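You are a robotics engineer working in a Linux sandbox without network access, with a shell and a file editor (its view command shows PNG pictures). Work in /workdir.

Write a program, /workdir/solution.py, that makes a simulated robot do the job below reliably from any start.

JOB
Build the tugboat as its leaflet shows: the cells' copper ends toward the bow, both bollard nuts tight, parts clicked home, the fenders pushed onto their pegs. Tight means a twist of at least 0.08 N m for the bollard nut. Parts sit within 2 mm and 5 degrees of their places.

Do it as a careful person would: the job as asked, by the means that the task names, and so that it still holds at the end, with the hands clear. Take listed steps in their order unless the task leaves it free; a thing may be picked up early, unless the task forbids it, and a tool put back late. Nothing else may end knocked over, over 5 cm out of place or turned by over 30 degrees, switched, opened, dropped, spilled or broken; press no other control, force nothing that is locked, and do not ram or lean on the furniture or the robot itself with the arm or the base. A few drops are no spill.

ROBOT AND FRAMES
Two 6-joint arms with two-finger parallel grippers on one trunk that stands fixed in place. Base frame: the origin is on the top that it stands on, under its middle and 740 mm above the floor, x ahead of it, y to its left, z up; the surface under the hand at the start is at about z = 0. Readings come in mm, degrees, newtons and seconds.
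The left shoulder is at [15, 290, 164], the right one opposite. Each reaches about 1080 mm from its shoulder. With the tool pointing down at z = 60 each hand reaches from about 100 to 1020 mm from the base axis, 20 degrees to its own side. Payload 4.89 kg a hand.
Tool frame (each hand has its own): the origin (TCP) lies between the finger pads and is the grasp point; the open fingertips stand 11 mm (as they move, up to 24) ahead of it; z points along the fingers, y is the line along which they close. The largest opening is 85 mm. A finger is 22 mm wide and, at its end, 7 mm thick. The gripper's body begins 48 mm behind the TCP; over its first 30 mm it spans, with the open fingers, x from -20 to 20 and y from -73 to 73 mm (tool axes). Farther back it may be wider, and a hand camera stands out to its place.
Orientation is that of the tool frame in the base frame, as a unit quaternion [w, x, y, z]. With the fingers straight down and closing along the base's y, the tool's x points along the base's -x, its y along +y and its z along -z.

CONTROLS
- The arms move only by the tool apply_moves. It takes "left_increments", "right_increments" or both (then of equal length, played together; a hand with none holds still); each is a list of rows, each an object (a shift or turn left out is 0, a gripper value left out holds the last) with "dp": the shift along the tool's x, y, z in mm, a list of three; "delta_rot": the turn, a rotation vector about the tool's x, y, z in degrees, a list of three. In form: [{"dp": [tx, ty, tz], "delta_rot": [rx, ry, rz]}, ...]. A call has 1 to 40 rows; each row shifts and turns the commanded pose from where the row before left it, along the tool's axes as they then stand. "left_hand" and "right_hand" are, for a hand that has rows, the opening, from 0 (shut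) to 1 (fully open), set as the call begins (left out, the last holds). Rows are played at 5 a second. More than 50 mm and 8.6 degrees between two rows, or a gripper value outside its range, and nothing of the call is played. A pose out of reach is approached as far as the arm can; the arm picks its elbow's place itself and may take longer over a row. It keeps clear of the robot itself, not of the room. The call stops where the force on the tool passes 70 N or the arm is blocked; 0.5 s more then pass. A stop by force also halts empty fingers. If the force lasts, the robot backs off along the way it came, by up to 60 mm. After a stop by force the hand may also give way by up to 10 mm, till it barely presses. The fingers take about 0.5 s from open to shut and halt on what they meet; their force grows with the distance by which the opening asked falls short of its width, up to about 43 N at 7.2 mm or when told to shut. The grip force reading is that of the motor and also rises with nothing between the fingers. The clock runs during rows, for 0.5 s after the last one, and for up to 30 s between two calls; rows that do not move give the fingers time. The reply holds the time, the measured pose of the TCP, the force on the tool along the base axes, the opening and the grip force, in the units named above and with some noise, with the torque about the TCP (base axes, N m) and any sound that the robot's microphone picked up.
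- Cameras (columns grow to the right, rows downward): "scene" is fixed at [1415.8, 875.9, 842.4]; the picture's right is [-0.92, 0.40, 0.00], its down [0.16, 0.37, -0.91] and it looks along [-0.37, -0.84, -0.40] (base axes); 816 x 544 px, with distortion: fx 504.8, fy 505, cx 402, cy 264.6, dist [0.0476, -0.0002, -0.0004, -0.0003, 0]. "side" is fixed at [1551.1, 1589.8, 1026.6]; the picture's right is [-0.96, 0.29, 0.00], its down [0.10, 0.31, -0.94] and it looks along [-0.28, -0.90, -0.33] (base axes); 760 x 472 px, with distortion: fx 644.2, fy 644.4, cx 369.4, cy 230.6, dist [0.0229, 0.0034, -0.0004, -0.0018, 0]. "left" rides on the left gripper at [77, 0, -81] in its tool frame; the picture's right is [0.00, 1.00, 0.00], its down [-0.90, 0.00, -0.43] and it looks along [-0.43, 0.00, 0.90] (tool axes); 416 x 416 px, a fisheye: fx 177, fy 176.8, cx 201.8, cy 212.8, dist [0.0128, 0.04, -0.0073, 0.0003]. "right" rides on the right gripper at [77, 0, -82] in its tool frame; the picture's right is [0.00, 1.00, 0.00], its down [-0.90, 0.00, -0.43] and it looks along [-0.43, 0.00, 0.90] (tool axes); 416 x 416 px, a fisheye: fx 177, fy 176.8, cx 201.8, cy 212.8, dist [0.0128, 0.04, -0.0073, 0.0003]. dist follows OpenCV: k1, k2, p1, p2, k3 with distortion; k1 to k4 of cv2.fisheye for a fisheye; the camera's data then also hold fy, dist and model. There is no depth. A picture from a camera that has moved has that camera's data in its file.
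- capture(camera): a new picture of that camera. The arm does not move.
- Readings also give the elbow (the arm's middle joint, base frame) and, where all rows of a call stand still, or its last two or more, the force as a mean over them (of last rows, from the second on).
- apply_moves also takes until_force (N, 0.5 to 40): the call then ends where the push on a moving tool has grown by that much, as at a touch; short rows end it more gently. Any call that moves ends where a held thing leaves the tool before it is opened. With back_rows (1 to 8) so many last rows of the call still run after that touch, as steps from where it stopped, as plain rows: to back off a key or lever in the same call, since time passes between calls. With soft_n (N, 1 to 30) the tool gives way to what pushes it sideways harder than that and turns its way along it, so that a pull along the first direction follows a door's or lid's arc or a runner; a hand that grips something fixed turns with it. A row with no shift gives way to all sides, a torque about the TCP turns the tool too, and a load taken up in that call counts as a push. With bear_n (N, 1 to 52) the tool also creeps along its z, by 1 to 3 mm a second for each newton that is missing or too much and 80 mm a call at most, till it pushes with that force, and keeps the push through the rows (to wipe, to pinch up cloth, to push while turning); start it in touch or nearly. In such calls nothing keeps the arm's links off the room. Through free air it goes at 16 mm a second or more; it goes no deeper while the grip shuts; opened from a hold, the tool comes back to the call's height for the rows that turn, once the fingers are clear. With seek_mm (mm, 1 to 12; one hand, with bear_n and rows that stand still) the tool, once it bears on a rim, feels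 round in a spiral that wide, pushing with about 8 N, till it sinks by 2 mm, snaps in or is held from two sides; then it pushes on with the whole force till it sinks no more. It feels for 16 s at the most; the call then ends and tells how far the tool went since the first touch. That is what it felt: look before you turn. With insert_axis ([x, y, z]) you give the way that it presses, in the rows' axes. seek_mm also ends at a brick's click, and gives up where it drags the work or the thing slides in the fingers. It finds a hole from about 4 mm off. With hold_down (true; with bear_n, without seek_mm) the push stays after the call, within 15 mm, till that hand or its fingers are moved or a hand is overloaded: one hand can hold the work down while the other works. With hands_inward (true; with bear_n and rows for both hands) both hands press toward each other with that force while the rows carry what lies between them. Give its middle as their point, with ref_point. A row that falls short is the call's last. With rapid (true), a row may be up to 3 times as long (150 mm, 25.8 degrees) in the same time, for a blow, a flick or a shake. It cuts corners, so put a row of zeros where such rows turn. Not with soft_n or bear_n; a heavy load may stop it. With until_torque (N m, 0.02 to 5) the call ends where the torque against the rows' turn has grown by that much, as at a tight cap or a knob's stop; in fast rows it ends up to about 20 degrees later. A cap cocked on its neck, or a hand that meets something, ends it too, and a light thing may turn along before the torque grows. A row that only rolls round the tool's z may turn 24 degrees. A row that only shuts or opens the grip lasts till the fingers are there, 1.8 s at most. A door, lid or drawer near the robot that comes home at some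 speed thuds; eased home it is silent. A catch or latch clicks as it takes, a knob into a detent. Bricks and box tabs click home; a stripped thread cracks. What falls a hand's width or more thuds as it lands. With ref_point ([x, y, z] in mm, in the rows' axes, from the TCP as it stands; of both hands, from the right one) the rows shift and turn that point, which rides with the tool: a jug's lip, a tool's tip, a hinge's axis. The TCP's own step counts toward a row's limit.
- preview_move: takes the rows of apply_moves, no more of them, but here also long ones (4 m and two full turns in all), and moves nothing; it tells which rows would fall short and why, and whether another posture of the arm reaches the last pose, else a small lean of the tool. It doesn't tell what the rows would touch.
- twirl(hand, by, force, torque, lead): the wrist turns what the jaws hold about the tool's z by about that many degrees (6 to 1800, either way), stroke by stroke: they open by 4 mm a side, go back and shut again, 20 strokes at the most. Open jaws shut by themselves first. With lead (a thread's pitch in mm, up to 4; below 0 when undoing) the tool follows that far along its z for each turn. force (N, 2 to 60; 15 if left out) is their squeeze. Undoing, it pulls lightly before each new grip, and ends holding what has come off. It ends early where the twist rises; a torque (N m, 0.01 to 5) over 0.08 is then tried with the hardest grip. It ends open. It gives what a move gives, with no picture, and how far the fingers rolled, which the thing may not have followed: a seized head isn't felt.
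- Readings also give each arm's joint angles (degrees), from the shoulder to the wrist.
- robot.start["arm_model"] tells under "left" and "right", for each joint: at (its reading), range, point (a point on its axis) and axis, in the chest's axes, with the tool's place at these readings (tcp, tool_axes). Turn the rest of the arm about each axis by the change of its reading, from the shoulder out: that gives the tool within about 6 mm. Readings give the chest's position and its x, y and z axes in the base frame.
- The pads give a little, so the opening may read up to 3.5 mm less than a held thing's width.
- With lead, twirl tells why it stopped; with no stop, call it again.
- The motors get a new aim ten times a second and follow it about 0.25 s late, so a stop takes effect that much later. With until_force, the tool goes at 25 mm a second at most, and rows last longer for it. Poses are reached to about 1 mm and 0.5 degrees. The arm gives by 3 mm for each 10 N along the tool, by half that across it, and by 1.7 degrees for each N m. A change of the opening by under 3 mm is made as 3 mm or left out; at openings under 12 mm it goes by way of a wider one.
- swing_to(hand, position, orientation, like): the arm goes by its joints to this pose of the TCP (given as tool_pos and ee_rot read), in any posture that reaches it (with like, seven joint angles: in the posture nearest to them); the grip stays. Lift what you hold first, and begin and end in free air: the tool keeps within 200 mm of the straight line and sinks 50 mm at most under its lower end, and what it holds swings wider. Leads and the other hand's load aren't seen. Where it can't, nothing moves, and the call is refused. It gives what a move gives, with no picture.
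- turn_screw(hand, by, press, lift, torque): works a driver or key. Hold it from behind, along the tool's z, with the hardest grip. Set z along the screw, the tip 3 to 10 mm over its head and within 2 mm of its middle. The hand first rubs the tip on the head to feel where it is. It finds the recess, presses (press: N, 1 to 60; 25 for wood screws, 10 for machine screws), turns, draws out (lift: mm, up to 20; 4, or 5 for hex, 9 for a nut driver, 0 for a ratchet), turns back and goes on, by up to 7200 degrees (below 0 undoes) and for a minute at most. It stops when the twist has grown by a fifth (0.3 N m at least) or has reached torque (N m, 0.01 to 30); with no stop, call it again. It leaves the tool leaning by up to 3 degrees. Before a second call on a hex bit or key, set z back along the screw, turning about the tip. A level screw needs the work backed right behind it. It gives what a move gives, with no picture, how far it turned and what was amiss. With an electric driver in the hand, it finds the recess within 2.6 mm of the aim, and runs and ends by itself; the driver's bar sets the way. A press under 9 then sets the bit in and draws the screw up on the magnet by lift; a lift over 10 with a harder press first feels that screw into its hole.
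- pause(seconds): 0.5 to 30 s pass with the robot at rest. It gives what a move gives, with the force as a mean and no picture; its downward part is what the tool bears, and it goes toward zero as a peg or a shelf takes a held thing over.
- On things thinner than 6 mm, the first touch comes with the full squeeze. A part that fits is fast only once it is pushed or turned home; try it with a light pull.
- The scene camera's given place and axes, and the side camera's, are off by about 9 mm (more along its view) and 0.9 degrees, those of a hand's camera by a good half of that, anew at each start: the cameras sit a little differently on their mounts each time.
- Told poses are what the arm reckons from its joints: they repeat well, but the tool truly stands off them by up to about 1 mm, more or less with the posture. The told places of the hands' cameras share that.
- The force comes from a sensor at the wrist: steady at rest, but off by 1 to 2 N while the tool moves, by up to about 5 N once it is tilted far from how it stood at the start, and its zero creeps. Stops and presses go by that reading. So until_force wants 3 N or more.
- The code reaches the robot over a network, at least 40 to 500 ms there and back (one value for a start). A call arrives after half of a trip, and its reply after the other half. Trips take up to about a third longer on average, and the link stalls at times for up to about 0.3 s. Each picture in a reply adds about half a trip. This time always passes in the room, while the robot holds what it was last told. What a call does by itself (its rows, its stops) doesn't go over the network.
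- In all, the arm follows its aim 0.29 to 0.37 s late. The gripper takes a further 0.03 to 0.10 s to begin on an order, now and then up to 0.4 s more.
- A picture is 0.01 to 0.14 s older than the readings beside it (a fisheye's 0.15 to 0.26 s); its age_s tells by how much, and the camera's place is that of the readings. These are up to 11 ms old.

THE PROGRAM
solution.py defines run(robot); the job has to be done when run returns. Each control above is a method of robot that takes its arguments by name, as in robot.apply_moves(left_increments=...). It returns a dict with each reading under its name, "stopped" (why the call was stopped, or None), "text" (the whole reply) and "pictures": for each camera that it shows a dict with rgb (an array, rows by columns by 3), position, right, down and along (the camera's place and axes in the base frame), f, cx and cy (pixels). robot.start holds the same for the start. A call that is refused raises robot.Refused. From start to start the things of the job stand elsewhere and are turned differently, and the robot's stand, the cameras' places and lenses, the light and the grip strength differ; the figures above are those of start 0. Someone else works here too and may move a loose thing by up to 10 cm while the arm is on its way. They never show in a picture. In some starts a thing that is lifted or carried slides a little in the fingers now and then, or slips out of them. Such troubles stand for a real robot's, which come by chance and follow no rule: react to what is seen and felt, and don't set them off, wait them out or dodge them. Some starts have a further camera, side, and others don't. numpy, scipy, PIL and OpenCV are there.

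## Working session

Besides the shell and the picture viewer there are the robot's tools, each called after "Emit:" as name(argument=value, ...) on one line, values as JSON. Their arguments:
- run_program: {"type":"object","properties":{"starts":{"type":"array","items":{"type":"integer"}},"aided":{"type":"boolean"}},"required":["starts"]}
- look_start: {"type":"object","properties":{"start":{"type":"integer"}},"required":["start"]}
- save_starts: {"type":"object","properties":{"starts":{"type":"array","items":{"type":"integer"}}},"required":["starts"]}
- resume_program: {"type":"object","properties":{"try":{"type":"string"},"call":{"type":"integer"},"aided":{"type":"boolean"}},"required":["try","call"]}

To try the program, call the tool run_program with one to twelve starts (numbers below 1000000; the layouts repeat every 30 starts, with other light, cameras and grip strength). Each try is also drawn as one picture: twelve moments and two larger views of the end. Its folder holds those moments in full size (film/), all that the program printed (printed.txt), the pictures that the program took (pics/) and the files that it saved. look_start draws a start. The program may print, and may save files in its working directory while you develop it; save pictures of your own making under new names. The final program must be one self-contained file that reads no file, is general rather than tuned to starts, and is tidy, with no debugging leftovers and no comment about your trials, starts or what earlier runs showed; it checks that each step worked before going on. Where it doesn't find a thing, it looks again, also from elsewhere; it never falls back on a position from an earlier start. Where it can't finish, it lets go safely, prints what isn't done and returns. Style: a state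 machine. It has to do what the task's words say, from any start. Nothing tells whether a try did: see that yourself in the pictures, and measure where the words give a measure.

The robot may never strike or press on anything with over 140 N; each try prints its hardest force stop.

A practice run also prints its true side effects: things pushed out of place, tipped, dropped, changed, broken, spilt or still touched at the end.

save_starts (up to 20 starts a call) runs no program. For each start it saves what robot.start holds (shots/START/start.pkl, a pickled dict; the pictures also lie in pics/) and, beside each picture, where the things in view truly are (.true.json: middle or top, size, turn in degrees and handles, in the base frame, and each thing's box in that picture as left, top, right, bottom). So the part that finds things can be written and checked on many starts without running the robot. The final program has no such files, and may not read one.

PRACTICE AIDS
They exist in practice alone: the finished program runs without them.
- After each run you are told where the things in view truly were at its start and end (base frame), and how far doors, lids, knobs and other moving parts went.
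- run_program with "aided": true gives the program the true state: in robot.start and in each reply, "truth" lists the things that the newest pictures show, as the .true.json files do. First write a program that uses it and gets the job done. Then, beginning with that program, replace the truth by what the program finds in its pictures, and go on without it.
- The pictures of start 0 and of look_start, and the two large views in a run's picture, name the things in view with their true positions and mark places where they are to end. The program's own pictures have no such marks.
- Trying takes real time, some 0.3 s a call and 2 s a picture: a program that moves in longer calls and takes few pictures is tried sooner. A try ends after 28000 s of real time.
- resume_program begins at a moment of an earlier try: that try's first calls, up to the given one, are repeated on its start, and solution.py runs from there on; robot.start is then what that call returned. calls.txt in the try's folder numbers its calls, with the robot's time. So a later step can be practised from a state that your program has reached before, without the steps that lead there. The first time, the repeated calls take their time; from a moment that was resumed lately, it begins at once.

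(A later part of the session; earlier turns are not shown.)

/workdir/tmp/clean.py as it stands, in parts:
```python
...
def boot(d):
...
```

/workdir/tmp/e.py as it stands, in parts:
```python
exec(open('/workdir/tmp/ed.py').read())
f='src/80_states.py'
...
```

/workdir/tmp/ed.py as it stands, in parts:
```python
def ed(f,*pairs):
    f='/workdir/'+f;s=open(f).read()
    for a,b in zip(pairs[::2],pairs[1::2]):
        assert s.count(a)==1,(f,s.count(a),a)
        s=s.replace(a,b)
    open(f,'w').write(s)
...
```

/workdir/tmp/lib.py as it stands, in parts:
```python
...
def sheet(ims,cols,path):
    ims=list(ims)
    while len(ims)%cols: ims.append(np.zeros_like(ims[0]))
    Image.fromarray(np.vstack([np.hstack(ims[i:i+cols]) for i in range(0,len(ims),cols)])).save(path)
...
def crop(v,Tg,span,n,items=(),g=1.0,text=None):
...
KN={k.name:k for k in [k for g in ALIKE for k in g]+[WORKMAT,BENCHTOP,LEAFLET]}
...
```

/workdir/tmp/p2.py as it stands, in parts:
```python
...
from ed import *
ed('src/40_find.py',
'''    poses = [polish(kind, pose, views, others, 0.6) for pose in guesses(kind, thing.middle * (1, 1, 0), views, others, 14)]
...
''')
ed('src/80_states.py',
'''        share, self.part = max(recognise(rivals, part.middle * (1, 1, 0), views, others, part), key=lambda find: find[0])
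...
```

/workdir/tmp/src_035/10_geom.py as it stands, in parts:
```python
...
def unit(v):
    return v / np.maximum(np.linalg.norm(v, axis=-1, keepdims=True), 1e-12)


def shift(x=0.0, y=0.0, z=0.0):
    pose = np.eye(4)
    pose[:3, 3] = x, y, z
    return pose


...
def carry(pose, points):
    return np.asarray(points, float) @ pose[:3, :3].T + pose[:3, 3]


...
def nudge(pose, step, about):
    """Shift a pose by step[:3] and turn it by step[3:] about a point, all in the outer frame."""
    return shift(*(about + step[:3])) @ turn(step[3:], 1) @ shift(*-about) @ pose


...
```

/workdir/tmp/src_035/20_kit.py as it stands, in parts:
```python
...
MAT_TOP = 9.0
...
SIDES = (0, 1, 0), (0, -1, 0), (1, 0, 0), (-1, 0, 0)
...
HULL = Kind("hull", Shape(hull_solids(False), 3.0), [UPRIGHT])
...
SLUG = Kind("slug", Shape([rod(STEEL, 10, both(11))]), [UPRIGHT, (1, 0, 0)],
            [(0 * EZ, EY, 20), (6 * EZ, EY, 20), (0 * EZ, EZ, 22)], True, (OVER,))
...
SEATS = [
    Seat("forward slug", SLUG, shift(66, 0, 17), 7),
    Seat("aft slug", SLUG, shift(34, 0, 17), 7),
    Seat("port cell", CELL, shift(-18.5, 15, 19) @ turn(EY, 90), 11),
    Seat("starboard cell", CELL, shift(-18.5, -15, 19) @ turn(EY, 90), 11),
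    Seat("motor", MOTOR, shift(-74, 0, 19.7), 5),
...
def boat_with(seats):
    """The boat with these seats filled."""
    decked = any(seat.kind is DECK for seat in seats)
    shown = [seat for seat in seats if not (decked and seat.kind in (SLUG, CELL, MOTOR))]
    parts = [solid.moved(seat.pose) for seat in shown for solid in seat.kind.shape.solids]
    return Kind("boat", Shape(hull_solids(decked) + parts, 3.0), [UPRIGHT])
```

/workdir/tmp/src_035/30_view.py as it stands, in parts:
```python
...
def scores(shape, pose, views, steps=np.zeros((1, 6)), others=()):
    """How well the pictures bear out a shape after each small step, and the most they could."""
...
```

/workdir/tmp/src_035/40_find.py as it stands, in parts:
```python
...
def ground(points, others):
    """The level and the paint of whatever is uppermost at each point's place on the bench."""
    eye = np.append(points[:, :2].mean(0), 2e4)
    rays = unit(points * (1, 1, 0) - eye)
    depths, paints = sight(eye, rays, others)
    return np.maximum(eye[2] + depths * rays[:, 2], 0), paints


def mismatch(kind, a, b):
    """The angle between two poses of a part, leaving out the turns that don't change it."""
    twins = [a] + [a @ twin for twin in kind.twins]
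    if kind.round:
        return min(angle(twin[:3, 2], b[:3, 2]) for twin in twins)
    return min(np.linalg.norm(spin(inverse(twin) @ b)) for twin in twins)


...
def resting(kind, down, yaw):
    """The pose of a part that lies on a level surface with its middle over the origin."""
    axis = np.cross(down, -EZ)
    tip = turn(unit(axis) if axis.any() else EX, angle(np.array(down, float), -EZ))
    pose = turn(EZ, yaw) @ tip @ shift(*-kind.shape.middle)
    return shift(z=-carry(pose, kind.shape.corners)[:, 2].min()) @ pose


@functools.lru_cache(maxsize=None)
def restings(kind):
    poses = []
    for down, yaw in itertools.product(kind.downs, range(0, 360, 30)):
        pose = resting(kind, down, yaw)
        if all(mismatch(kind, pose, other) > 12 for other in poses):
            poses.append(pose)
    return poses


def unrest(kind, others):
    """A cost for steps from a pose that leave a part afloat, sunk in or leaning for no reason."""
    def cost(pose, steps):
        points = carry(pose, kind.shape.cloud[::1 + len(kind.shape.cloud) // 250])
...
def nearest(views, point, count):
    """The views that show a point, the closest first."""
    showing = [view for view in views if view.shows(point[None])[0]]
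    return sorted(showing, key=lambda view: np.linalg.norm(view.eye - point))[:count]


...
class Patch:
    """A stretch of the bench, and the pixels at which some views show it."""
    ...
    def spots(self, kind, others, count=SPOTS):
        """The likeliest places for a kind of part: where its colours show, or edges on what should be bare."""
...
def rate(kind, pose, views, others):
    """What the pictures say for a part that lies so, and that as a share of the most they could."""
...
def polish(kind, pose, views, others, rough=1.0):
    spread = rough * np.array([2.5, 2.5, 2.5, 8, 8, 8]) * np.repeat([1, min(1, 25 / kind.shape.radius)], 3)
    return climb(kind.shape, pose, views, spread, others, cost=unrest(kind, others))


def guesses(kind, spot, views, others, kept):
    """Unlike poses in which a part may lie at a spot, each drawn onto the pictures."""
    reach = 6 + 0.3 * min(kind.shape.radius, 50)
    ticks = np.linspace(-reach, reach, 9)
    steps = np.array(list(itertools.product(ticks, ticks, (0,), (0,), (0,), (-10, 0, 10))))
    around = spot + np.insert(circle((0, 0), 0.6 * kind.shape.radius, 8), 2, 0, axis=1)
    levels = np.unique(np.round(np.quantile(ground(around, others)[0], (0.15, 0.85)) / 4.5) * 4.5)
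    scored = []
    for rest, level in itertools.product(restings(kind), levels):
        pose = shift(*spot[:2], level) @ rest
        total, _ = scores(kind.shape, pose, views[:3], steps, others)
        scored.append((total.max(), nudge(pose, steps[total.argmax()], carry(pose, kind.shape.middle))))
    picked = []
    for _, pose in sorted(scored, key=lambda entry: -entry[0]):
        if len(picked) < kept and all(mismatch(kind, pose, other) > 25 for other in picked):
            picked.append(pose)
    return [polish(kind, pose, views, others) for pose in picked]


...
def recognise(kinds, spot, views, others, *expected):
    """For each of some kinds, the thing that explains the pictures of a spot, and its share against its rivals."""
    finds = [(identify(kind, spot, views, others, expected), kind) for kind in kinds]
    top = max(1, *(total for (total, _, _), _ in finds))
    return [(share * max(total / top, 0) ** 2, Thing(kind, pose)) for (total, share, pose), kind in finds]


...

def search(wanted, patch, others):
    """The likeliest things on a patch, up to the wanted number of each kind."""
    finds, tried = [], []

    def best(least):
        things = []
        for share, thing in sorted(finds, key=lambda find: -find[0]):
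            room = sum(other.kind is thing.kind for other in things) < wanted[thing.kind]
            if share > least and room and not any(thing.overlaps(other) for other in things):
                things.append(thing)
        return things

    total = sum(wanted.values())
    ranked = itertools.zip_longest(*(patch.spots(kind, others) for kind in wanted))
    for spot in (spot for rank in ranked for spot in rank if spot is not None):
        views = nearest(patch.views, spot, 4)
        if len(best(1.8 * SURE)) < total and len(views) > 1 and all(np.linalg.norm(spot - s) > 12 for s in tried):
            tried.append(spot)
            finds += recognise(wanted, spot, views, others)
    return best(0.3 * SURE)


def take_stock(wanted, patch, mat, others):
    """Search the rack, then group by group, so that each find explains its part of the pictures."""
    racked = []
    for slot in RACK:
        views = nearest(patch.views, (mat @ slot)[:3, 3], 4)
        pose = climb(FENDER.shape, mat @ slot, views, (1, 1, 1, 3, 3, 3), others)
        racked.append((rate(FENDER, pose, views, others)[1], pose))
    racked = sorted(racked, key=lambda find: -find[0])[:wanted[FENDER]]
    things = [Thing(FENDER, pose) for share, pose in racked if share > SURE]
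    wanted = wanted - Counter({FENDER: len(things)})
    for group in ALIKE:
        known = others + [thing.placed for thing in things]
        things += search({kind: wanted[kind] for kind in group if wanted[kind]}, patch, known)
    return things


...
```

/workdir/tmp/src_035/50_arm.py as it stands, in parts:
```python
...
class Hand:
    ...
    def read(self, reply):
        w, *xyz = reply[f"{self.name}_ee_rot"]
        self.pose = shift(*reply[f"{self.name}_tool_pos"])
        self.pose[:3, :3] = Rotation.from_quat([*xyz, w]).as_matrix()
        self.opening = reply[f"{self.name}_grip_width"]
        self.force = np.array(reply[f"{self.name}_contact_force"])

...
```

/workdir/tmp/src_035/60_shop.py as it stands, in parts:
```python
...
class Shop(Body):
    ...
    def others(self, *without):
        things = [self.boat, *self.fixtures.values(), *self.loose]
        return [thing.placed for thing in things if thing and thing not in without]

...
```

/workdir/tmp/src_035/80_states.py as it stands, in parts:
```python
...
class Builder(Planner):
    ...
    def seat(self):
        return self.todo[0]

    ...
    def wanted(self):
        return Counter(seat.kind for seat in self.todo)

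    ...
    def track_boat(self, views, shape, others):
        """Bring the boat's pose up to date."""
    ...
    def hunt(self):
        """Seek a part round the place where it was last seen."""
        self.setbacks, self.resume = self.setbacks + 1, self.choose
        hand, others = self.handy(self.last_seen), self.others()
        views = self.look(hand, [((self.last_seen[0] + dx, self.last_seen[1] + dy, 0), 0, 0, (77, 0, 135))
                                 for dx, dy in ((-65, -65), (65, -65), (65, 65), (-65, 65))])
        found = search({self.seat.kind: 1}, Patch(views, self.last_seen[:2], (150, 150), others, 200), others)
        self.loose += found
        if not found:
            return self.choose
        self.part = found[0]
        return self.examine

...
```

```bash
cd /workdir && cat src/70_plan.py; sed -n 60,186p src/50_arm.py
```

```text
# ---------------------------------------------------------------------------------------------
# Choosing how to hold a part
# ---------------------------------------------------------------------------------------------

STEEPEST = 56.0
DETOUR, TURN_OVER, AGAIN = 14.0, 40.0, 10.0
OPEN_TO_LEAVE = 6


@dataclass(eq=False)
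class Grasp:
    """The tool's pose in a part's frame, the fingers' width on it and before, and its riskiness."""
    tool: np.ndarray
    width: int
    opening: int
    cost: float = 0.0


@functools.lru_cache(maxsize=None)
def grasps(kind):
    found = []
    for (point, axis, width), sign in itertools.product(kind.grips, (1, -1)):
        frame, across = shift(*point), np.roll(axis, 1)
        frame[:3, :3] = np.column_stack([np.cross(sign * axis, across), sign * axis, across])
        by_ends = kind.round and axis is EZ
        for degrees in np.arange(0, 15 if by_ends else 360, 7.5):
            turned = frame @ turn(EY, degrees)
            for depth, aside, spare in itertools.product((3, 4.5, 7, 11), (0, 4, -4, 7, -7), (12, 6)):
                cost = 10 / depth + 0.04 * aside ** 2 + 0.5 * (12 - spare) + 3 * by_ends
                found.append(Grasp(turned @ shift(aside, 0, depth - tip_lead(width)), width, width + spare, cost))
    return found


def leaning(poses, options, most=STEEPEST):
    """The cost of the tool's lean, for each pose of a part and each grasp."""
    upward = np.array(poses)[:, 2, :3] @ np.array([grasp.tool[:3, 2] for grasp in options]).T
    degrees = np.degrees(np.arccos(np.clip(-upward, -1, 1)))
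    return np.where(degrees <= most, 0.05 * degrees + 0.0015 * degrees ** 2, np.inf)


def lowest(poses, options):
    """How high the lowest fingertip corner stands, for each pose of a part and each grasp."""
    tips = np.array([[(x, y * (grasp.width / 2 + 4), tip_lead(grasp.width), 1) for x in (-11, 11) for y in (-1, 1)]
                     for grasp in options])
    tools = [grasp.tool for grasp in options]
    return np.einsum("pi,gij,gkj->pgk", np.array(poses)[:, 2], tools, tips, optimize=True).min(2)


def lack(room):
    """The cost of having so little room."""
    return np.where(room > -0.5, 1.5 * np.maximum(3 - room, 0) ** 2, np.inf)


def fall(rests, options):
    """From how high a part has to be let go for the fingers to keep off the mat, and the cost."""
    height = np.maximum(3 - lowest(rests, options), 0)
    return height, np.where(height < 7.5, height, np.inf) + leaning(rests, options)


def detours(seat):
    """Each way to lay a part down, with the cost of the quarter turns that it then still needs."""
    kind, found = seat.kind, []
    for down in kind.downs:
        rest = resting(kind, down, 0)
        up = min((guise[2, :3] for guise in guises(kind, seat.pose)), key=lambda up: angle(rest[2, :3], up))
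        hinged = kind.round or any(abs(axis @ up) + abs(axis @ rest[2, :3]) < 0.3 for _, axis, _ in kind.grips)
        found.append((DETOUR + TURN_OVER * (round(angle(rest[2, :3], up) / 90) + (not hinged)), guises(kind, rest)))
    return found


def outlook(seat, pose, floor):
    """For each grasp of a lying part, the least costs of taking it so, of then seating it and of laying it down."""
    options, poses = grasps(seat.kind), guises(seat.kind, pose)
    picks = (leaning(poses, options) + lack(lowest(poses, options) - floor)).min(0)
    direct = leaning(guises(seat.kind, seat.pose), options, seat.lean).min(0)
    later = np.min([cost + fall(rests, options)[1].min(0) for cost, rests in detours(seat)], axis=0)
    return picks + [grasp.cost for grasp in options], direct, later


def sequels(seat, rest):
    """A few unlike grasps that best get a part on from the way that it lies."""
    picks, *onward = outlook(seat, rest, 0)
    costs, found = picks + np.minimum(*onward), {}
    for index in np.argsort(costs)[:np.count_nonzero(costs < costs.min() + 12)]:
        grasp = grasps(seat.kind)[index]
        found.setdefault(tuple(np.round(2 * grasp.tool[:3, :3]).ravel()), grasp)
    return list(found.values())[:4]


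def squeeze(tool, width, opening, way, others):
    """The cost of the room that the hand lacks at a pose and on its way there."""
    room = min(3.0, carry(tool, gripper(width).corners)[:, 2].min())
    for wide, back in ((width, 0), (opening, 0), (opening, 12), (opening, 35)):
        if room > -0.5:
            room = min(room, gap(gripper(wide), shift(*-back * way) @ tool, others, 3))
    return float(lack(room))


class Planner(Shop):
    """Weighs hands, grasps and places against each other."""

    def __init__(self, robot):
        super().__init__(robot)
        self.shunned, self.bumps, self.known_backings = [], [], {}
        self.laid = 0

    def strain(self, hand, tool):
        """The cost of a pose to an arm. Poses like one that led to trouble cost more."""
        room = self.arm_gap(hand, tool)
        if room < 4:
            return np.inf
        failures = sum(who is hand and np.linalg.norm((tool - old)[:3, 3]) < 30
                       and np.linalg.norm(spin(inverse(old) @ tool)) < 25 for who, old in self.shunned)
        across = -hand.side * tool[1, 3]
        return max(0.0, 15 - room) + 0.004 * max(0.0, across) + 0.05 * max(0.0, across - 200) + 8 * failures

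    def easiest(self, hand, grasp, poses, limit, hindrance, most=STEEPEST):
        """Of some poses of a part, the one at which a hand holds it most easily, with the cost."""
        leans, best = leaning(poses, [grasp], most)[:, 0], (np.inf, None)
        tools = [pose @ grasp.tool for pose in poses]
        costs = [lean + self.strain(hand, tool) if lean < limit else np.inf for lean, tool in zip(leans, tools)]
        for index in np.argsort(costs, kind="stable"):
            if costs[index] >= min(limit, best[0]) - 0.05:
                break
            cost = costs[index] + hindrance(poses[index], tools[index])
            if cost < min(limit, best[0]):
                best = cost, poses[index]
        return best

    def picking(self, hand, grasp, part, limit):
        others = self.others(part)

        def hindrance(pose, tool):
            if gap(gripper(grasp.opening), tool, [part.placed], 2) < 1.5:
                return np.inf
            return squeeze(tool, grasp.width, grasp.opening, way_in(tool), others) + 12 * abs(tool[2, 1])

        return self.easiest(hand, grasp, guises(part.kind, part.pose), limit, hindrance)

    def seating(self, hand, grasp, seat, others, limit):
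        way = self.boat.pose[:3, :3] @ seat.way

        def hindrance(pose, tool):
            cost = squeeze(tool, grasp.width, grasp.width + OPEN_TO_LEAVE, way, others)
            return cost + self.backing(hand, tool, seat)[0] if seat.kind is FENDER and cost < limit else cost

        return self.easiest(hand, grasp, guises(seat.kind, self.boat.pose @ seat.pose), limit, hindrance, seat.lean)

    def backings(self, helper, seat):
        """The poses in which a hand's shut fingers back the peg opposite a fender's, with their costs."""
        key = helper, seat, self.boat.pose.tobytes(), self.fixtures[LEAFLET].pose.tobytes()
        if key not in self.known_backings:
            peg = self.boat.pose @ shift(*seat.pose[:3, 3] * (1, 0, 1) + (PEG_END + 1) * seat.way - EZ)
            tips = gripper(0).corners[gripper(0).corners[:, 2] > tip_lead(0) - 11]
            found = self.known_backings[key] = []
            for tilt, lean, roll in itertools.product((5, 15, 25), (-20, 0, 20, 40), (0, 90, 180, 270)):
                tool = turn(EY, helper.side * lean) @ stance((0, 0, 0), heading(-seat.way), tilt) @ turn(EZ, roll)
                out = carry(tool, tips) @ seat.way
                pose = peg @ tool @ shift(*-tips[out < out.min() + 0.3].mean(0))
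                cost = self.strain(helper, pose) + 0.02 * (tilt + abs(lean))
                if cost < np.inf and gap(gripper(0), pose, self.others(*self.loose), 1) > 0:
                    found.append((cost + float(lack(gap(gripper(0), raised(pose, 25), self.others(), 3))), pose))
            found.sort(key=lambda backing: backing[0])
        return self.known_backings[key]

    def backing(self, hand, tool, seat):
        """The best pose for the other hand to back the boat in while a fender is pushed on, with its cost."""
        best = np.inf, None
        for cost, pose in self.backings(self.other(hand), seat):
            if cost < best[0]:
                room = min(self.apart(hand, tool, pose), self.apart(hand, raised(tool, 30), pose))
                cost += 0.5 * max(0.0, 25 - room)
                best = (cost, pose) if room > 8 and cost < best[0] else best
        return best

    def free_spots(self, hand, near, others):
        """The roomiest places on the mat that a hand gets to easily: near a point at first, then near the boat."""
        near = self.boat.pose[:3, 3] if self.laid else near
        ticks = [np.arange(-half - 6, half + 9, 6) for half in MAT_HALF]
        points = carry(self.fixtures[WORKMAT].pose, list(itertools.product(*ticks, [0.0])))
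        free = np.abs(ground(points, others)[0] - MAT_TOP) < 0.7
        for bump in self.bumps:
            free &= np.linalg.norm((points - bump)[:, :2], axis=1) > 35
        room = 6 * cv2.distanceTransform(free.reshape(len(ticks[0]), -1).astype(np.uint8), cv2.DIST_L2, 5).ravel()
        merit, spots = np.minimum(room, 60) - 0.04 * np.linalg.norm(points - near, axis=1), []
        merit[room < 20] = -np.inf
        while len(spots) < 4 and merit.max() > -np.inf:
            spot = points[merit.argmax()]
            merit[np.linalg.norm(points - spot, axis=1) < 45] = -np.inf
            if self.strain(hand, stance(spot + 30 * EZ, 0)) < 1:
                spots.append(spot)
        return spots

    def retaking(self, part, options):
        """The cost of taking a part that has been laid down, with the easiest of some grasps."""
        least = TURN_OVER - DETOUR
        for grasp, hand in itertools.product(options, self.hands):
            least = min(least, self.picking(hand, grasp, part, least)[0])
        return least

    def laying(self, hand, grasp, seat, spots, others, limit, foresee=False):
        """The best place and way to lay a part down, so as to take it anew."""
        def hindrance(pose, tool):
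            if abs(tool[2, 1]) > 0.2 or any(gap(seat.kind.shape, raised(pose, by), others, 5) < 4.5 for by in (6, 30)):
                return np.inf
            cost = squeeze(tool, grasp.width, grasp.width + OPEN_TO_LEAVE, -EZ, others)
            if foresee and cost < np.inf:
                cost += self.retaking(Thing(seat.kind, raised(pose, -height)), options)
            return cost

        best = np.inf, None
        for cost, rests in sorted(detours(seat), key=lambda detour: detour[0]):
            heights, costs = (column[:, 0] for column in fall(rests, [grasp]))
            height, rest = heights[costs.argmin()], rests[costs.argmin()]
            options = sequels(seat, rest) if foresee else []
            for rank, spot in enumerate(spots):
                extra = cost + height + 0.3 * rank + AGAIN * self.laid
                if extra - height + costs.min() < min(limit, best[0]):
                    poses = [shift(*spot + height * EZ) @ turn(EZ, yaw) @ rest for yaw in range(0, 360, 30)]
                    own, pose = self.easiest(hand, grasp, poses, min(limit, best[0]) - extra, hindrance)
                    best = best if pose is None else (extra + own, pose)
        return best

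    def choose_grasp(self, part, seat):
        """The hand, the grasp and the part's matching pose that get it to its seat most easily, or None."""
        options, others = grasps(part.kind), self.others(part)
        around = part.middle + np.insert(circle((0, 0), 12, 8), 2, 0, axis=1)
        floor = min(carry(part.pose, part.kind.shape.corners)[:, 2].min(), ground(around, others)[0].min())
        picks, direct, later = outlook(seat, part.pose, floor)
        spots = {hand: self.free_spots(hand, part.middle, others) for hand in self.hands}
        hands = sorted(self.hands, key=lambda hand: -hand.side * part.middle[1])
        bounds = np.concatenate([picks + direct, picks + later + AGAIN * self.laid])
        best, plan = 150.0 + AGAIN * self.laid, None
        for index in np.argsort(bounds):
            if bounds[index] > best - 0.3:
                break
            grasp, onward = options[index % len(options)], bounds[index] - picks[index % len(options)]
            for hand in hands:
                cost, pose = self.picking(hand, grasp, part, best - grasp.cost - onward)
                left = best - grasp.cost - cost
                if pose is not None:
                    cost += grasp.cost + (self.seating(hand, grasp, seat, others, left) if index < len(options) else
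                                          self.laying(hand, grasp, seat, spots[hand], others, left))[0]
                if cost < best:
                    best, plan = cost, (hand, grasp, pose)
        return plan

    def way_out(self, part):
        """The level direction away from what stands closest to a part, or else toward the mat's middle."""
        shape, ticks = part.kind.shape, np.linspace(-1, 1, 31) * (part.kind.shape.radius + 25)
        points = part.middle + list(itertools.product(ticks, ticks, [0.0]))
        walls = points[ground(points, self.others(part))[0] > carry(part.pose, shape.corners)[:, 2].min() + 3]
        weights = (3 + np.maximum(shape.distance(carry(inverse(part.pose), walls)), 0)) ** -3.0
        inward = unit(self.fixtures[WORKMAT].pose[:3, 3] - part.middle)
        return unit((weights @ unit(part.middle - walls) + 1e-3 * inward) * (1, 1, 0))

    def nudging(self, part):
        """The hand, the pose and the stroke with which shut fingers get a part clear of what hems it in.

        They push it from behind or, where there is no room for that, roll it by its top.
        """
        shape, others, out = part.kind.shape, self.others(part), heading(self.way_out(part))
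        top = np.append(part.middle[:2], ground(part.middle[None], [part.placed])[0])
        best, plan = np.inf, None
        for swerve in (0, -40, 40, -80, 80):
            frame = shift(*top) @ turn(EZ, out + swerve)
            if gap(shape, shift(*12 * frame[:3, 0] + 2 * EZ) @ part.pose, others, 2) < 0 and swerve:
                continue
            x, y, z = carry(inverse(frame) @ part.pose, shape.cloud).T
            tries = [(-sink, roll, x[(abs(y) < 13) & (z > -sink - 1)].min() - half, sink, 22)
                     for roll, half in ((0, 13), (90, 10), (180, 13), (270, 10)) for sink in (6, 3.5)]
            tries += [(12, roll, -back, 4, 14 + 2 * back) for roll in (0, 180) for back in (4, 0, -3) if not swerve]
            for hand, tilt, (cost, roll, start, sink, stroke) in itertools.product(self.hands, (0, -15, 15), tries):
                tool = frame @ stance((start, 0, -sink), roll, tilt, (0, 0, tip_lead(0)))
                cost += 0.3 * abs(swerve) + 0.2 * (abs(tilt) - stroke) + self.strain(hand, tool)
                for share in (0, 1):
                    if cost < best:
                        cost += lack(gap(gripper(0), shift(*share * stroke * frame[:3, 0]) @ tool, others, 3))
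                if cost < best:
                    best, plan = cost, (hand, tool, stroke * frame[:3, 0])
        if plan is None:
            raise Trouble(f"no way to take the {part.kind.name}")
        return plan
        w, *xyz = reply[f"{self.name}_ee_rot"]
        self.pose = shift(*reply[f"{self.name}_tool_pos"])
        self.pose[:3, :3] = Rotation.from_quat([*xyz, w]).as_matrix()
        self.opening = reply[f"{self.name}_grip_width"]
        self.force = np.array(reply[f"{self.name}_contact_force"])

    def posture(self, tool, spare=8.0):
        """The wrist's roll and balls that cover the arm at a pose, or None where it has no reach to spare."""
        wrist = tool[:3, 3] - WRIST_BACK * tool[:3, 2] - self.base
        if np.hypot(*wrist[:2]) < 2 * SIDESTEP:
            return None
        swing = np.arctan2(wrist[1], wrist[0]) + self.side * np.arcsin(SIDESTEP / np.hypot(*wrist[:2]))
        ahead, left = np.array([np.cos(swing), np.sin(swing), 0]), np.array([-np.sin(swing), np.cos(swing), 0])
        link = np.cross(tool[:3, 2], left)
        knuckle = wrist - WRIST_LINK * unit(link)
        reach = np.hypot(knuckle @ ahead, knuckle[2])
        if np.linalg.norm(link) < 0.45 or not 200 < reach < UPPER_ARM + FOREARM - spare:
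            return None
        lift = np.arctan2(knuckle[2], knuckle @ ahead) + np.arccos(
            (reach ** 2 + UPPER_ARM ** 2 - FOREARM ** 2) / (2 * reach * UPPER_ARM))
        elbow, inward = UPPER_ARM * (np.cos(lift) * ahead + np.sin(lift) * EZ), -self.side * SIDESTEP * left
        limbs = ((0.7 * inward, 1.18 * inward, 66, 3), (1.03 * inward, 1.03 * inward + elbow, 66, 18),
                 (1.1 * inward + elbow, elbow, 58, 3), (elbow, knuckle - inward, 40, 10),
                 (knuckle - 1.1 * inward, knuckle + 0.1 * inward, 48, 5),
                 (1.1 * knuckle - 0.1 * wrist, 1.1 * wrist - 0.1 * knuckle, 47, 4))
        balls = [np.linspace([*(self.base + a), r], [*(self.base + b), r], n) for a, b, r, n in limbs]
        balls.append(np.column_stack([carry(tool, HAND_BALLS[:, :3]), HAND_BALLS[:, 3]]))
        return heading([-tool[:3, 0] @ link, -tool[:3, 1] @ link]), np.concatenate(balls)

    def line(self, start, goal, step, turning=8.0):
        """Poses on the straight way between two, rolled the way that the wrist's range allows."""
        swing = unit(np.cross(start[:3, 2], goal[:3, 2])) * angle(start[:3, 2], goal[:3, 2])
        twist = spin(inverse(turn(swing, 1) @ start) @ goal)[2]

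        def at(share):
            pose = turn(swing, share) @ start @ turn(EZ, twist * share)
            pose[:3, 3] = start[:3, 3] + share * (goal - start)[:3, 3]
            return pose

        rolls = [posture[0] for posture in map(self.posture, map(at, np.linspace(0, 1, 5))) if posture]
        if rolls:
            twist += np.unwrap(rolls, period=360)[-1] - rolls[-1]
        count = max(np.linalg.norm((goal - start)[:3, 3]) / step, np.hypot(np.linalg.norm(swing), twist) / turning)
        return [at(share) for share in np.linspace(0, 1, int(count) + 2)[1:]]


class Body:
    """The robot's moves, and the room that they need."""

    def __init__(self, robot):
        self.robot = robot
        self.left, self.right = Hand("left", 1, robot.start), Hand("right", -1, robot.start)
        self.hands = self.left, self.right
        self.clicked, self.last_seen = False, None

    def other(self, hand):
        return self.right if hand is self.left else self.left

    def note(self, reply):
        for hand in self.hands:
            hand.read(reply)
        for sound in re.findall("snap|click|pop", str(reply.get("heard"))):
            self.clicked = sound != "pop"
        lost = "left the tool" in (reply["stopped"] or "")
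        for hand in self.hands:
            if hand.load and (lost or hand.opening < 0.7 * hand.grasp.width - 2.5):
                load, hand.load = hand.load, None
                self.last_seen = carry(hand.pose, load.middle)
                raise Slipped(f"the {load.kind.name} slipped out of the fingers")
        return reply["stopped"]

    def play(self, hand, path, opening=None, **options):
        """Lead a hand through poses. Returns why it was stopped, or None."""
        steps = [inverse(a) @ b for a, b in zip([hand.pose] + path, path)]
        rows = [{"dp": np.round(s[:3, 3], 4).tolist(), "delta_rot": np.round(spin(s), 4).tolist()} for s in steps]
        if opening is not None:
            options[f"{hand.name}_hand"] = float(np.clip(opening / WIDEST, 0, 1))
        for first in range(0, len(rows), 40):
            options[f"{hand.name}_increments"] = rows[first:first + 40]
            stopped = self.note(self.robot.apply_moves(**options))
            if stopped:
                return stopped
        return None

    def still(self, hand, rows=1, opening=None, **options):
        return self.play(hand, [hand.pose] * rows, opening, **options)

    def go(self, hand, path, opening=None):
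        stopped = self.play(hand, path + path[-1:], opening)
        if stopped or np.linalg.norm((hand.pose - path[-1])[:3, 3]) > 20:
            raise Trouble(stopped or f"the {hand.name} hand fell short")

    def settle(self, hand, goal, within=0.3):
        """Get to a nearby pose as exactly as the arm can."""
        for _ in range(4):
            miss = inverse(goal) @ hand.pose
            if np.linalg.norm(miss[:3, 3]) < within and abs(spin(miss)).max() < 0.7 * within:
                break
            self.go(hand, hand.line(hand.pose, goal, 15))

    def lift(self, hand, by):
        """Draw a hand straight up, also from where it bears on something."""
        goal = raised(hand.pose, by)
        for _ in range(2):
            if goal[2, 3] - hand.pose[2, 3] > 3:
                self.play(hand, hand.line(hand.pose, goal, 8) + [goal])

    def feel(self, hand, goal, force=4.0):
        """Go slowly toward a pose. Returns whether something was met on the way."""
        return bool(self.play(hand, hand.line(hand.pose, goal, 4, 2), until_force=force))

    def bear(self, hand, way, force, **options):
        """Push a way with a force."""
        axis = np.round(way @ hand.pose[:3, :3], 4).tolist()
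        return self.still(hand, 12, bear_n=force, insert_axis=axis, **options)

    def ease(self, hand, way, zero):
        """Take a push off again, so that the arm doesn't spring when the fingers open."""
        for _ in range(3):
            push = (zero - hand.force) @ way
            if push > 6:
                goal = shift(*-GIVE * push * way) @ hand.pose
                self.play(hand, hand.line(hand.pose, goal, 4) + [goal])

    def snap(self, hand):
        picture = self.robot.capture(camera=hand.name)["pictures"][hand.name]
        return View(picture, hand.camera, hand.pose, hand.opening)
```

```bash
cd /workdir && export OMP_NUM_THREADS=1 OPENBLAS_NUM_THREADS=1 && grep -n "SIDES\b.*=\|^UPRIGHT" src/*.py; cat tmp/ed.py; cat > tmp/e1.py <<'E'
exec(open('tmp/ed.py').read())
ed('src/40_find.py',
'''def restings(kind):
    poses = []
    for down, yaw in itertools.product(kind.downs, range(0, 360, 30)):
        pose = resting(kind, down, yaw)
        if all(mismatch(kind, pose, other) > 12 for other in poses):
            poses.append(pose)
    return poses
''','''def restings(kind):
    """The unlike poses of a part that lies flat, and those of one that is propped up at one side."""
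    downs, slope = unit(np.array(kind.downs, float)), np.tan(np.radians(min(45, 3000 / kind.shape.radius)))
    slants = [unit(down + slope * np.array(side)) for down in downs for side in SIDES if abs(down @ side) < 0.5]
    flat, propped = [], []
    for poses, ways in ((flat, kind.downs), (propped, slants)):
        for down, yaw in itertools.product(ways, range(0, 360, 30)):
            pose = resting(kind, down, yaw)
            if all(mismatch(kind, pose, other) > 12 for other in flat + propped):
                poses.append(pose)
    return flat, propped
''',
'''    """Unlike poses in which a part may lie at a spot, each drawn onto the pictures."""
''','''    """Unlike poses in which a part may lie at a spot, or lean on what stands there, each drawn onto the pictures."""
''',
'''    levels = np.unique(np.round(np.quantile(ground(around, others)[0], (0.15, 0.85)) / 4.5) * 4.5)
    scored = []
    for rest, level in itertools.product(restings(kind), levels):
        pose = shift(*spot[:2], level) @ rest
        total, _ = scores(kind.shape, pose, views[:3], steps, others)
        scored.append((total.max(), nudge(pose, steps[total.argmax()], carry(pose, kind.shape.middle))))
    picked = []
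    for _, pose in sorted(scored, key=lambda entry: -entry[0]):
        if len(picked) < kept and all(mismatch(kind, pose, other) > 25 for other in picked):
            picked.append(pose)
    return [polish(kind, pose, views, others) for pose in picked]
''','''    heights, _ = ground(around, others)
    levels = np.unique(np.round(np.quantile(heights, (0.15, 0.85)) / 4.5) * 4.5)

    def likeliest(rests):
        scored, picked = [], []
        for rest, level in itertools.product(rests, levels):
            pose = shift(*spot[:2], level) @ rest
            total, _ = scores(kind.shape, pose, views[:3], steps, others)
            scored.append((total.max(), nudge(pose, steps[total.argmax()], carry(pose, kind.shape.middle))))
        for _, pose in sorted(scored, key=lambda entry: -entry[0]):
            if len(picked) < kept and all(mismatch(kind, pose, other) > 25 for other in picked):
                picked.append(pose)
        return [polish(kind, pose, views, others) for pose in picked]

    flat, propped = restings(kind)
    return likeliest(flat) + likeliest(propped if heights.max() > MAT_TOP + 5 else [])
''',
'''def search(wanted, patch, others):
    """The likeliest things on a patch, up to the wanted number of each kind."""
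''','''def search(wanted, patches, others):
    """The likeliest things on some patches, up to the wanted number of each kind."""
''',
'''    ranked = itertools.zip_longest(*(patch.spots(kind, others) for kind in wanted))
    for spot in (spot for rank in ranked for spot in rank if spot is not None):
        views = nearest(patch.views, spot, 4)
''','''    ranked = itertools.zip_longest(*(patch.spots(kind, others) for kind in wanted for patch in patches))
    for spot in (spot for rank in ranked for spot in rank if spot is not None):
        views = nearest(patches[0].views, spot, 4)
''',
'if wanted[kind]}, patch, known)','if wanted[kind]}, [patch], known)')
ed('src/80_states.py',
'''        found = search({self.seat.kind: 1}, Patch(views, self.last_seen[:2], (150, 150), others, 200), others)
''','''        patches = [Patch(views, self.last_seen[:2], (half, half), others, 200) for half in (45, 150)]
        found = search({self.seat.kind: 1}, patches, others)
''')
E
python tmp/e1.py; cat > tmp/t22.py <<'E'
exec(open('tmp/clean.py').read())
for k in KN.values():
    if k.grips:
        t=time.process_time();print(k.name,[len(x) for x in restings(k)],'%.1f'%(time.process_time()-t),round(k.shape.radius))
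p,V=boot('035_start186')
N={v.name[:3]:v for v in V}
p.todo=SEATS[1:];p.boat.kind=boat_with(SEATS[:1])
H=[N[k] for k in('176','178','180','182')];others=p.others()
t=time.process_time()
f=search({SLUG:1},[Patch(H,(460,-75),(h,h),others,200) for h in (45,150)],others)
for x in f: print(x.middle,x.pose[:3,2],rate(SLUG,x.pose,H,others),time.process_time()-t)
(sh,x),=recognise([SLUG],np.array([460,-72,15.]),H,others);print(sh,x.middle,x.pose[:3,2])
T=np.array([459,-71,30.])
sheet([crop(v,T,70,330,[x.placed],text=v.name) for v in H],4,'tmp/a.png')
E
timeout 500 python tmp/t22.py
```

```text
src/20_kit.py:123:UPRIGHT, UPENDED = (0, 0, -1), (0, 0, 1)
src/20_kit.py:124:SIDES = (0, 1, 0), (0, -1, 0), (1, 0, 0), (-1, 0, 0)
def ed(f,*pairs):
    f='/workdir/'+f;s=open(f).read()
    for a,b in zip(pairs[::2],pairs[1::2]):
        assert s.count(a)==1,(f,s.count(a),a)
        s=s.replace(a,b)
    open(f,'w').write(s)
def between(f,a,b,new):
    f='/workdir/'+f;s=open(f).read();assert s.count(a)==1,(a,s.count(a));i=s.index(a);j=s.index(b,i+1) if b else len(s)
    open(f,'w').write(s[:i]+new+s[j:])
deck [12, 48] 0.1 118
cabin [72, 144] 1.2 54
roof [30, 72] 1.4 35
smokestack [13, 24] 0.0 26
wheelhouse [72, 144] 1.2 33
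cell [12, 12] 0.0 26
winch [36, 72] 0.8 22
mast [12, 12] 0.0 28
fender [7, 18] 0.0 14
stack ring [7, 18] 0.0 15
nut [14, 36] 0.1 12
motor [30, 72] 0.6 21
slug [7, 18] 0.0 15
0.025716514062764703 [459.28 -71.48  31.  ] [-0.35  0.67  0.66]
```

View /workdir/tmp/a.png

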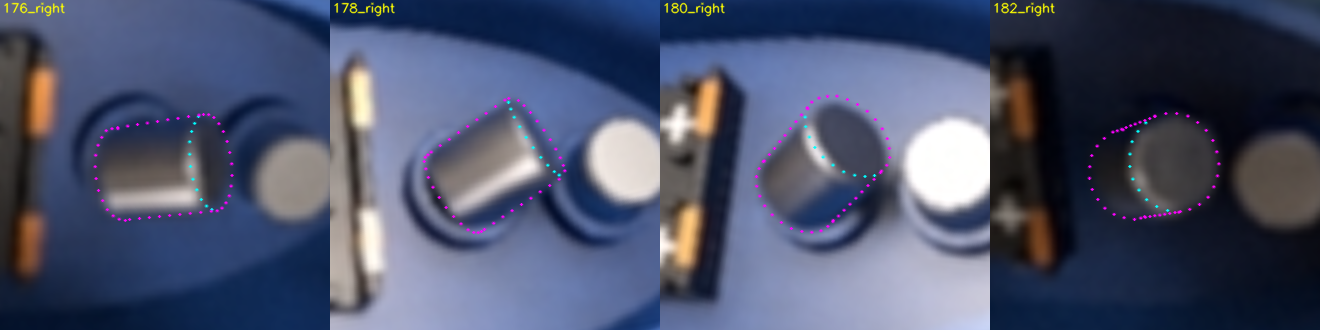

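```bash
cd /workdir && export OMP_NUM_THREADS=1 OPENBLAS_NUM_THREADS=1 && sed -n 110,144p src/20_kit.py; cat > tmp/t23.py <<'E'
exec(open('tmp/clean.py').read())
p,V=boot('035_start186')
N={v.name[:3]:v for v in V}
p.todo=SEATS[1:];p.boat.kind=boat_with(SEATS[:1])
H=[N[k] for k in('176','178','180','182')]
p.track_boat(H,p.boat.kind.shape,p.others(p.boat));others=p.others();print(p.boat.pose[:3,3])
(sh,x),=recognise([SLUG],np.array([460,-72,15.]),H,others);print(sh,x.middle,x.pose[:3,2])
for v in H:
    t,m=scores(SLUG.shape,x.pose,[v],others=others);print(v.name,t,m)
print(unrest(SLUG,others)(x.pose,np.zeros((1,6))))
o2=p.others(p.boat)+[(HULL.shape,p.boat.pose)]
for v in H:
    t,m=scores(SLUG.shape,p.boat.pose@SEATS[0].pose,[v],others=o2);print('seated',v.name,t,m)
print([v.name for v in V if 150<int(v.name[:3])<400])
print(open('runs/035_start186/printed.txt').read())
E
timeout 500 python tmp/t23.py
```

```text
    name: str
    shape: Shape
    downs: list
    grips: list = ()
    round: bool = False
    twins: tuple = ()

    @property
    def sure(self):
        """The least share of the best possible rating that shows such a part. Bare steel shows poorly."""
        return 0.18 if STEEL in self.shape.paints else 0.33


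UPRIGHT, UPENDED = (0, 0, -1), (0, 0, 1)
SIDES = (0, 1, 0), (0, -1, 0), (1, 0, 0), (-1, 0, 0)
OVER, ABOUT = turn(EX, 180), turn(EZ, 180)

HULL = Kind("hull", Shape(hull_solids(False), 3.0), [UPRIGHT])
BENCHTOP = Kind("bench", Shape([
    Solid(BENCH, box(BENCH, (-700, 0), both(600), (-2, 0)).corners, [np.array([(0, -600, 0), (0, 600, 0)])]),
    Solid(WOOD, box(WOOD, (0, 200), both(600), (-2, -0.5)).corners)], 12.0), [UPRIGHT])
WORKMAT = Kind("mat", mat_shape(), [UPRIGHT])
LEAFLET = Kind("leaflet", Shape([prism(WHITE, [(0, 8), (-150.5, 265), (-153.5, 263), (-3, 6)], -210, 210, axis=1)],
                                10.0), [UPRIGHT])
SLUG = Kind("slug", Shape([rod(STEEL, 10, both(11))]), [UPRIGHT, (1, 0, 0)],
            [(0 * EZ, EY, 20), (6 * EZ, EY, 20), (0 * EZ, EZ, 22)], True, (OVER,))
CELL = Kind("cell", Shape([rod(GREEN, 7, (-25, 11)), rod(COPPER, 7, (11, 24)), rod(ANY, 2.5, (24, 25))]),
            [(1, 0, 0)], [(0 * EZ, EY, 14), (0 * EZ, EZ, 50)], True)
MOTOR = Kind("motor", Shape([
    rod(RED, 3.1, (-18, -10), axis=0), rod(ANY, 1, (-10, -6), axis=0),
    prism(STEEL, octagon(10, 8, 2), -6, 13.6, axis=0),
    prism(CREAM, octagon(9.5, 7.5, 1), 13.6, 18, axis=0)], 2.0),
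    [UPRIGHT, (0, 1, 0), (1, 0, 0)],
    [((4, 0, 4), EY, 20), ((4, 0, 0), EY, 20), ((0, 0, 0), EX, 36), ((4, 0, 0), EZ, 16)], twins=(OVER,))
DECK = Kind("deck", Shape([
[ 460.41 -108.34    9.21]
0.03724545356497409 [459.32 -71.71  29.98] [-0.29  0.64  0.71]
176_right [13.52] 113.30829719570451
178_right [17.8] 123.26492686066987
180_right [-19.34] 131.30685504204047
182_right [42.45] 113.23998195213957
[0.07]
seated 176_right [18.48] 77.77163515290549
seated 178_right [21.56] 83.601827141451
seated 180_right [35.5] 97.50429966056632
seated 182_right [52.6] 83.8535932366743
['151_right', '154_right', '158_right', '160_right', '162_right', '166_right', '176_right', '178_right', '180_right', '182_right', '185_right', '187_right', '189_right', '191_right', '193_right', '195_right', '197_right', '199_right', '202_right', '205_left', '207_left', '209_left', '211_left', '213_left', '216_left', '218_left', '220_left', '222_left', '225_left', '227_left', '229_left', '231_left', '233_left', '235_left', '237_left', '239_left', '241_left', '245_right', '247_right', '249_right', '251_right', '253_right', '255_right', '257_right', '259_right', '263_left', '265_left', '267_left', '269_left', '271_left', '273_left']
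Setback (align): the slug slipped out of the fingers.
Setback (examine): the right hand fell short.
Setback (examine): the right hand fell short.
Setback (examine): the right hand fell short.
Setback (examine): the right hand fell short.
Setback (examine): the right hand fell short.
Setback (examine): the right hand fell short.
Setback (examine): the right hand fell short.
Setback (examine): the right hand fell short.
Setback (examine): the right hand fell short.
Setback (examine): the right hand fell short.
Not fitted: aft slug, port cell, starboard cell, motor, deck, bow nut, stern nut, winch, cabin, smokestack, wheelhouse, stack ring, roof, mast, forward starboard fender, aft starboard fender, forward port fender, aft port fender
```

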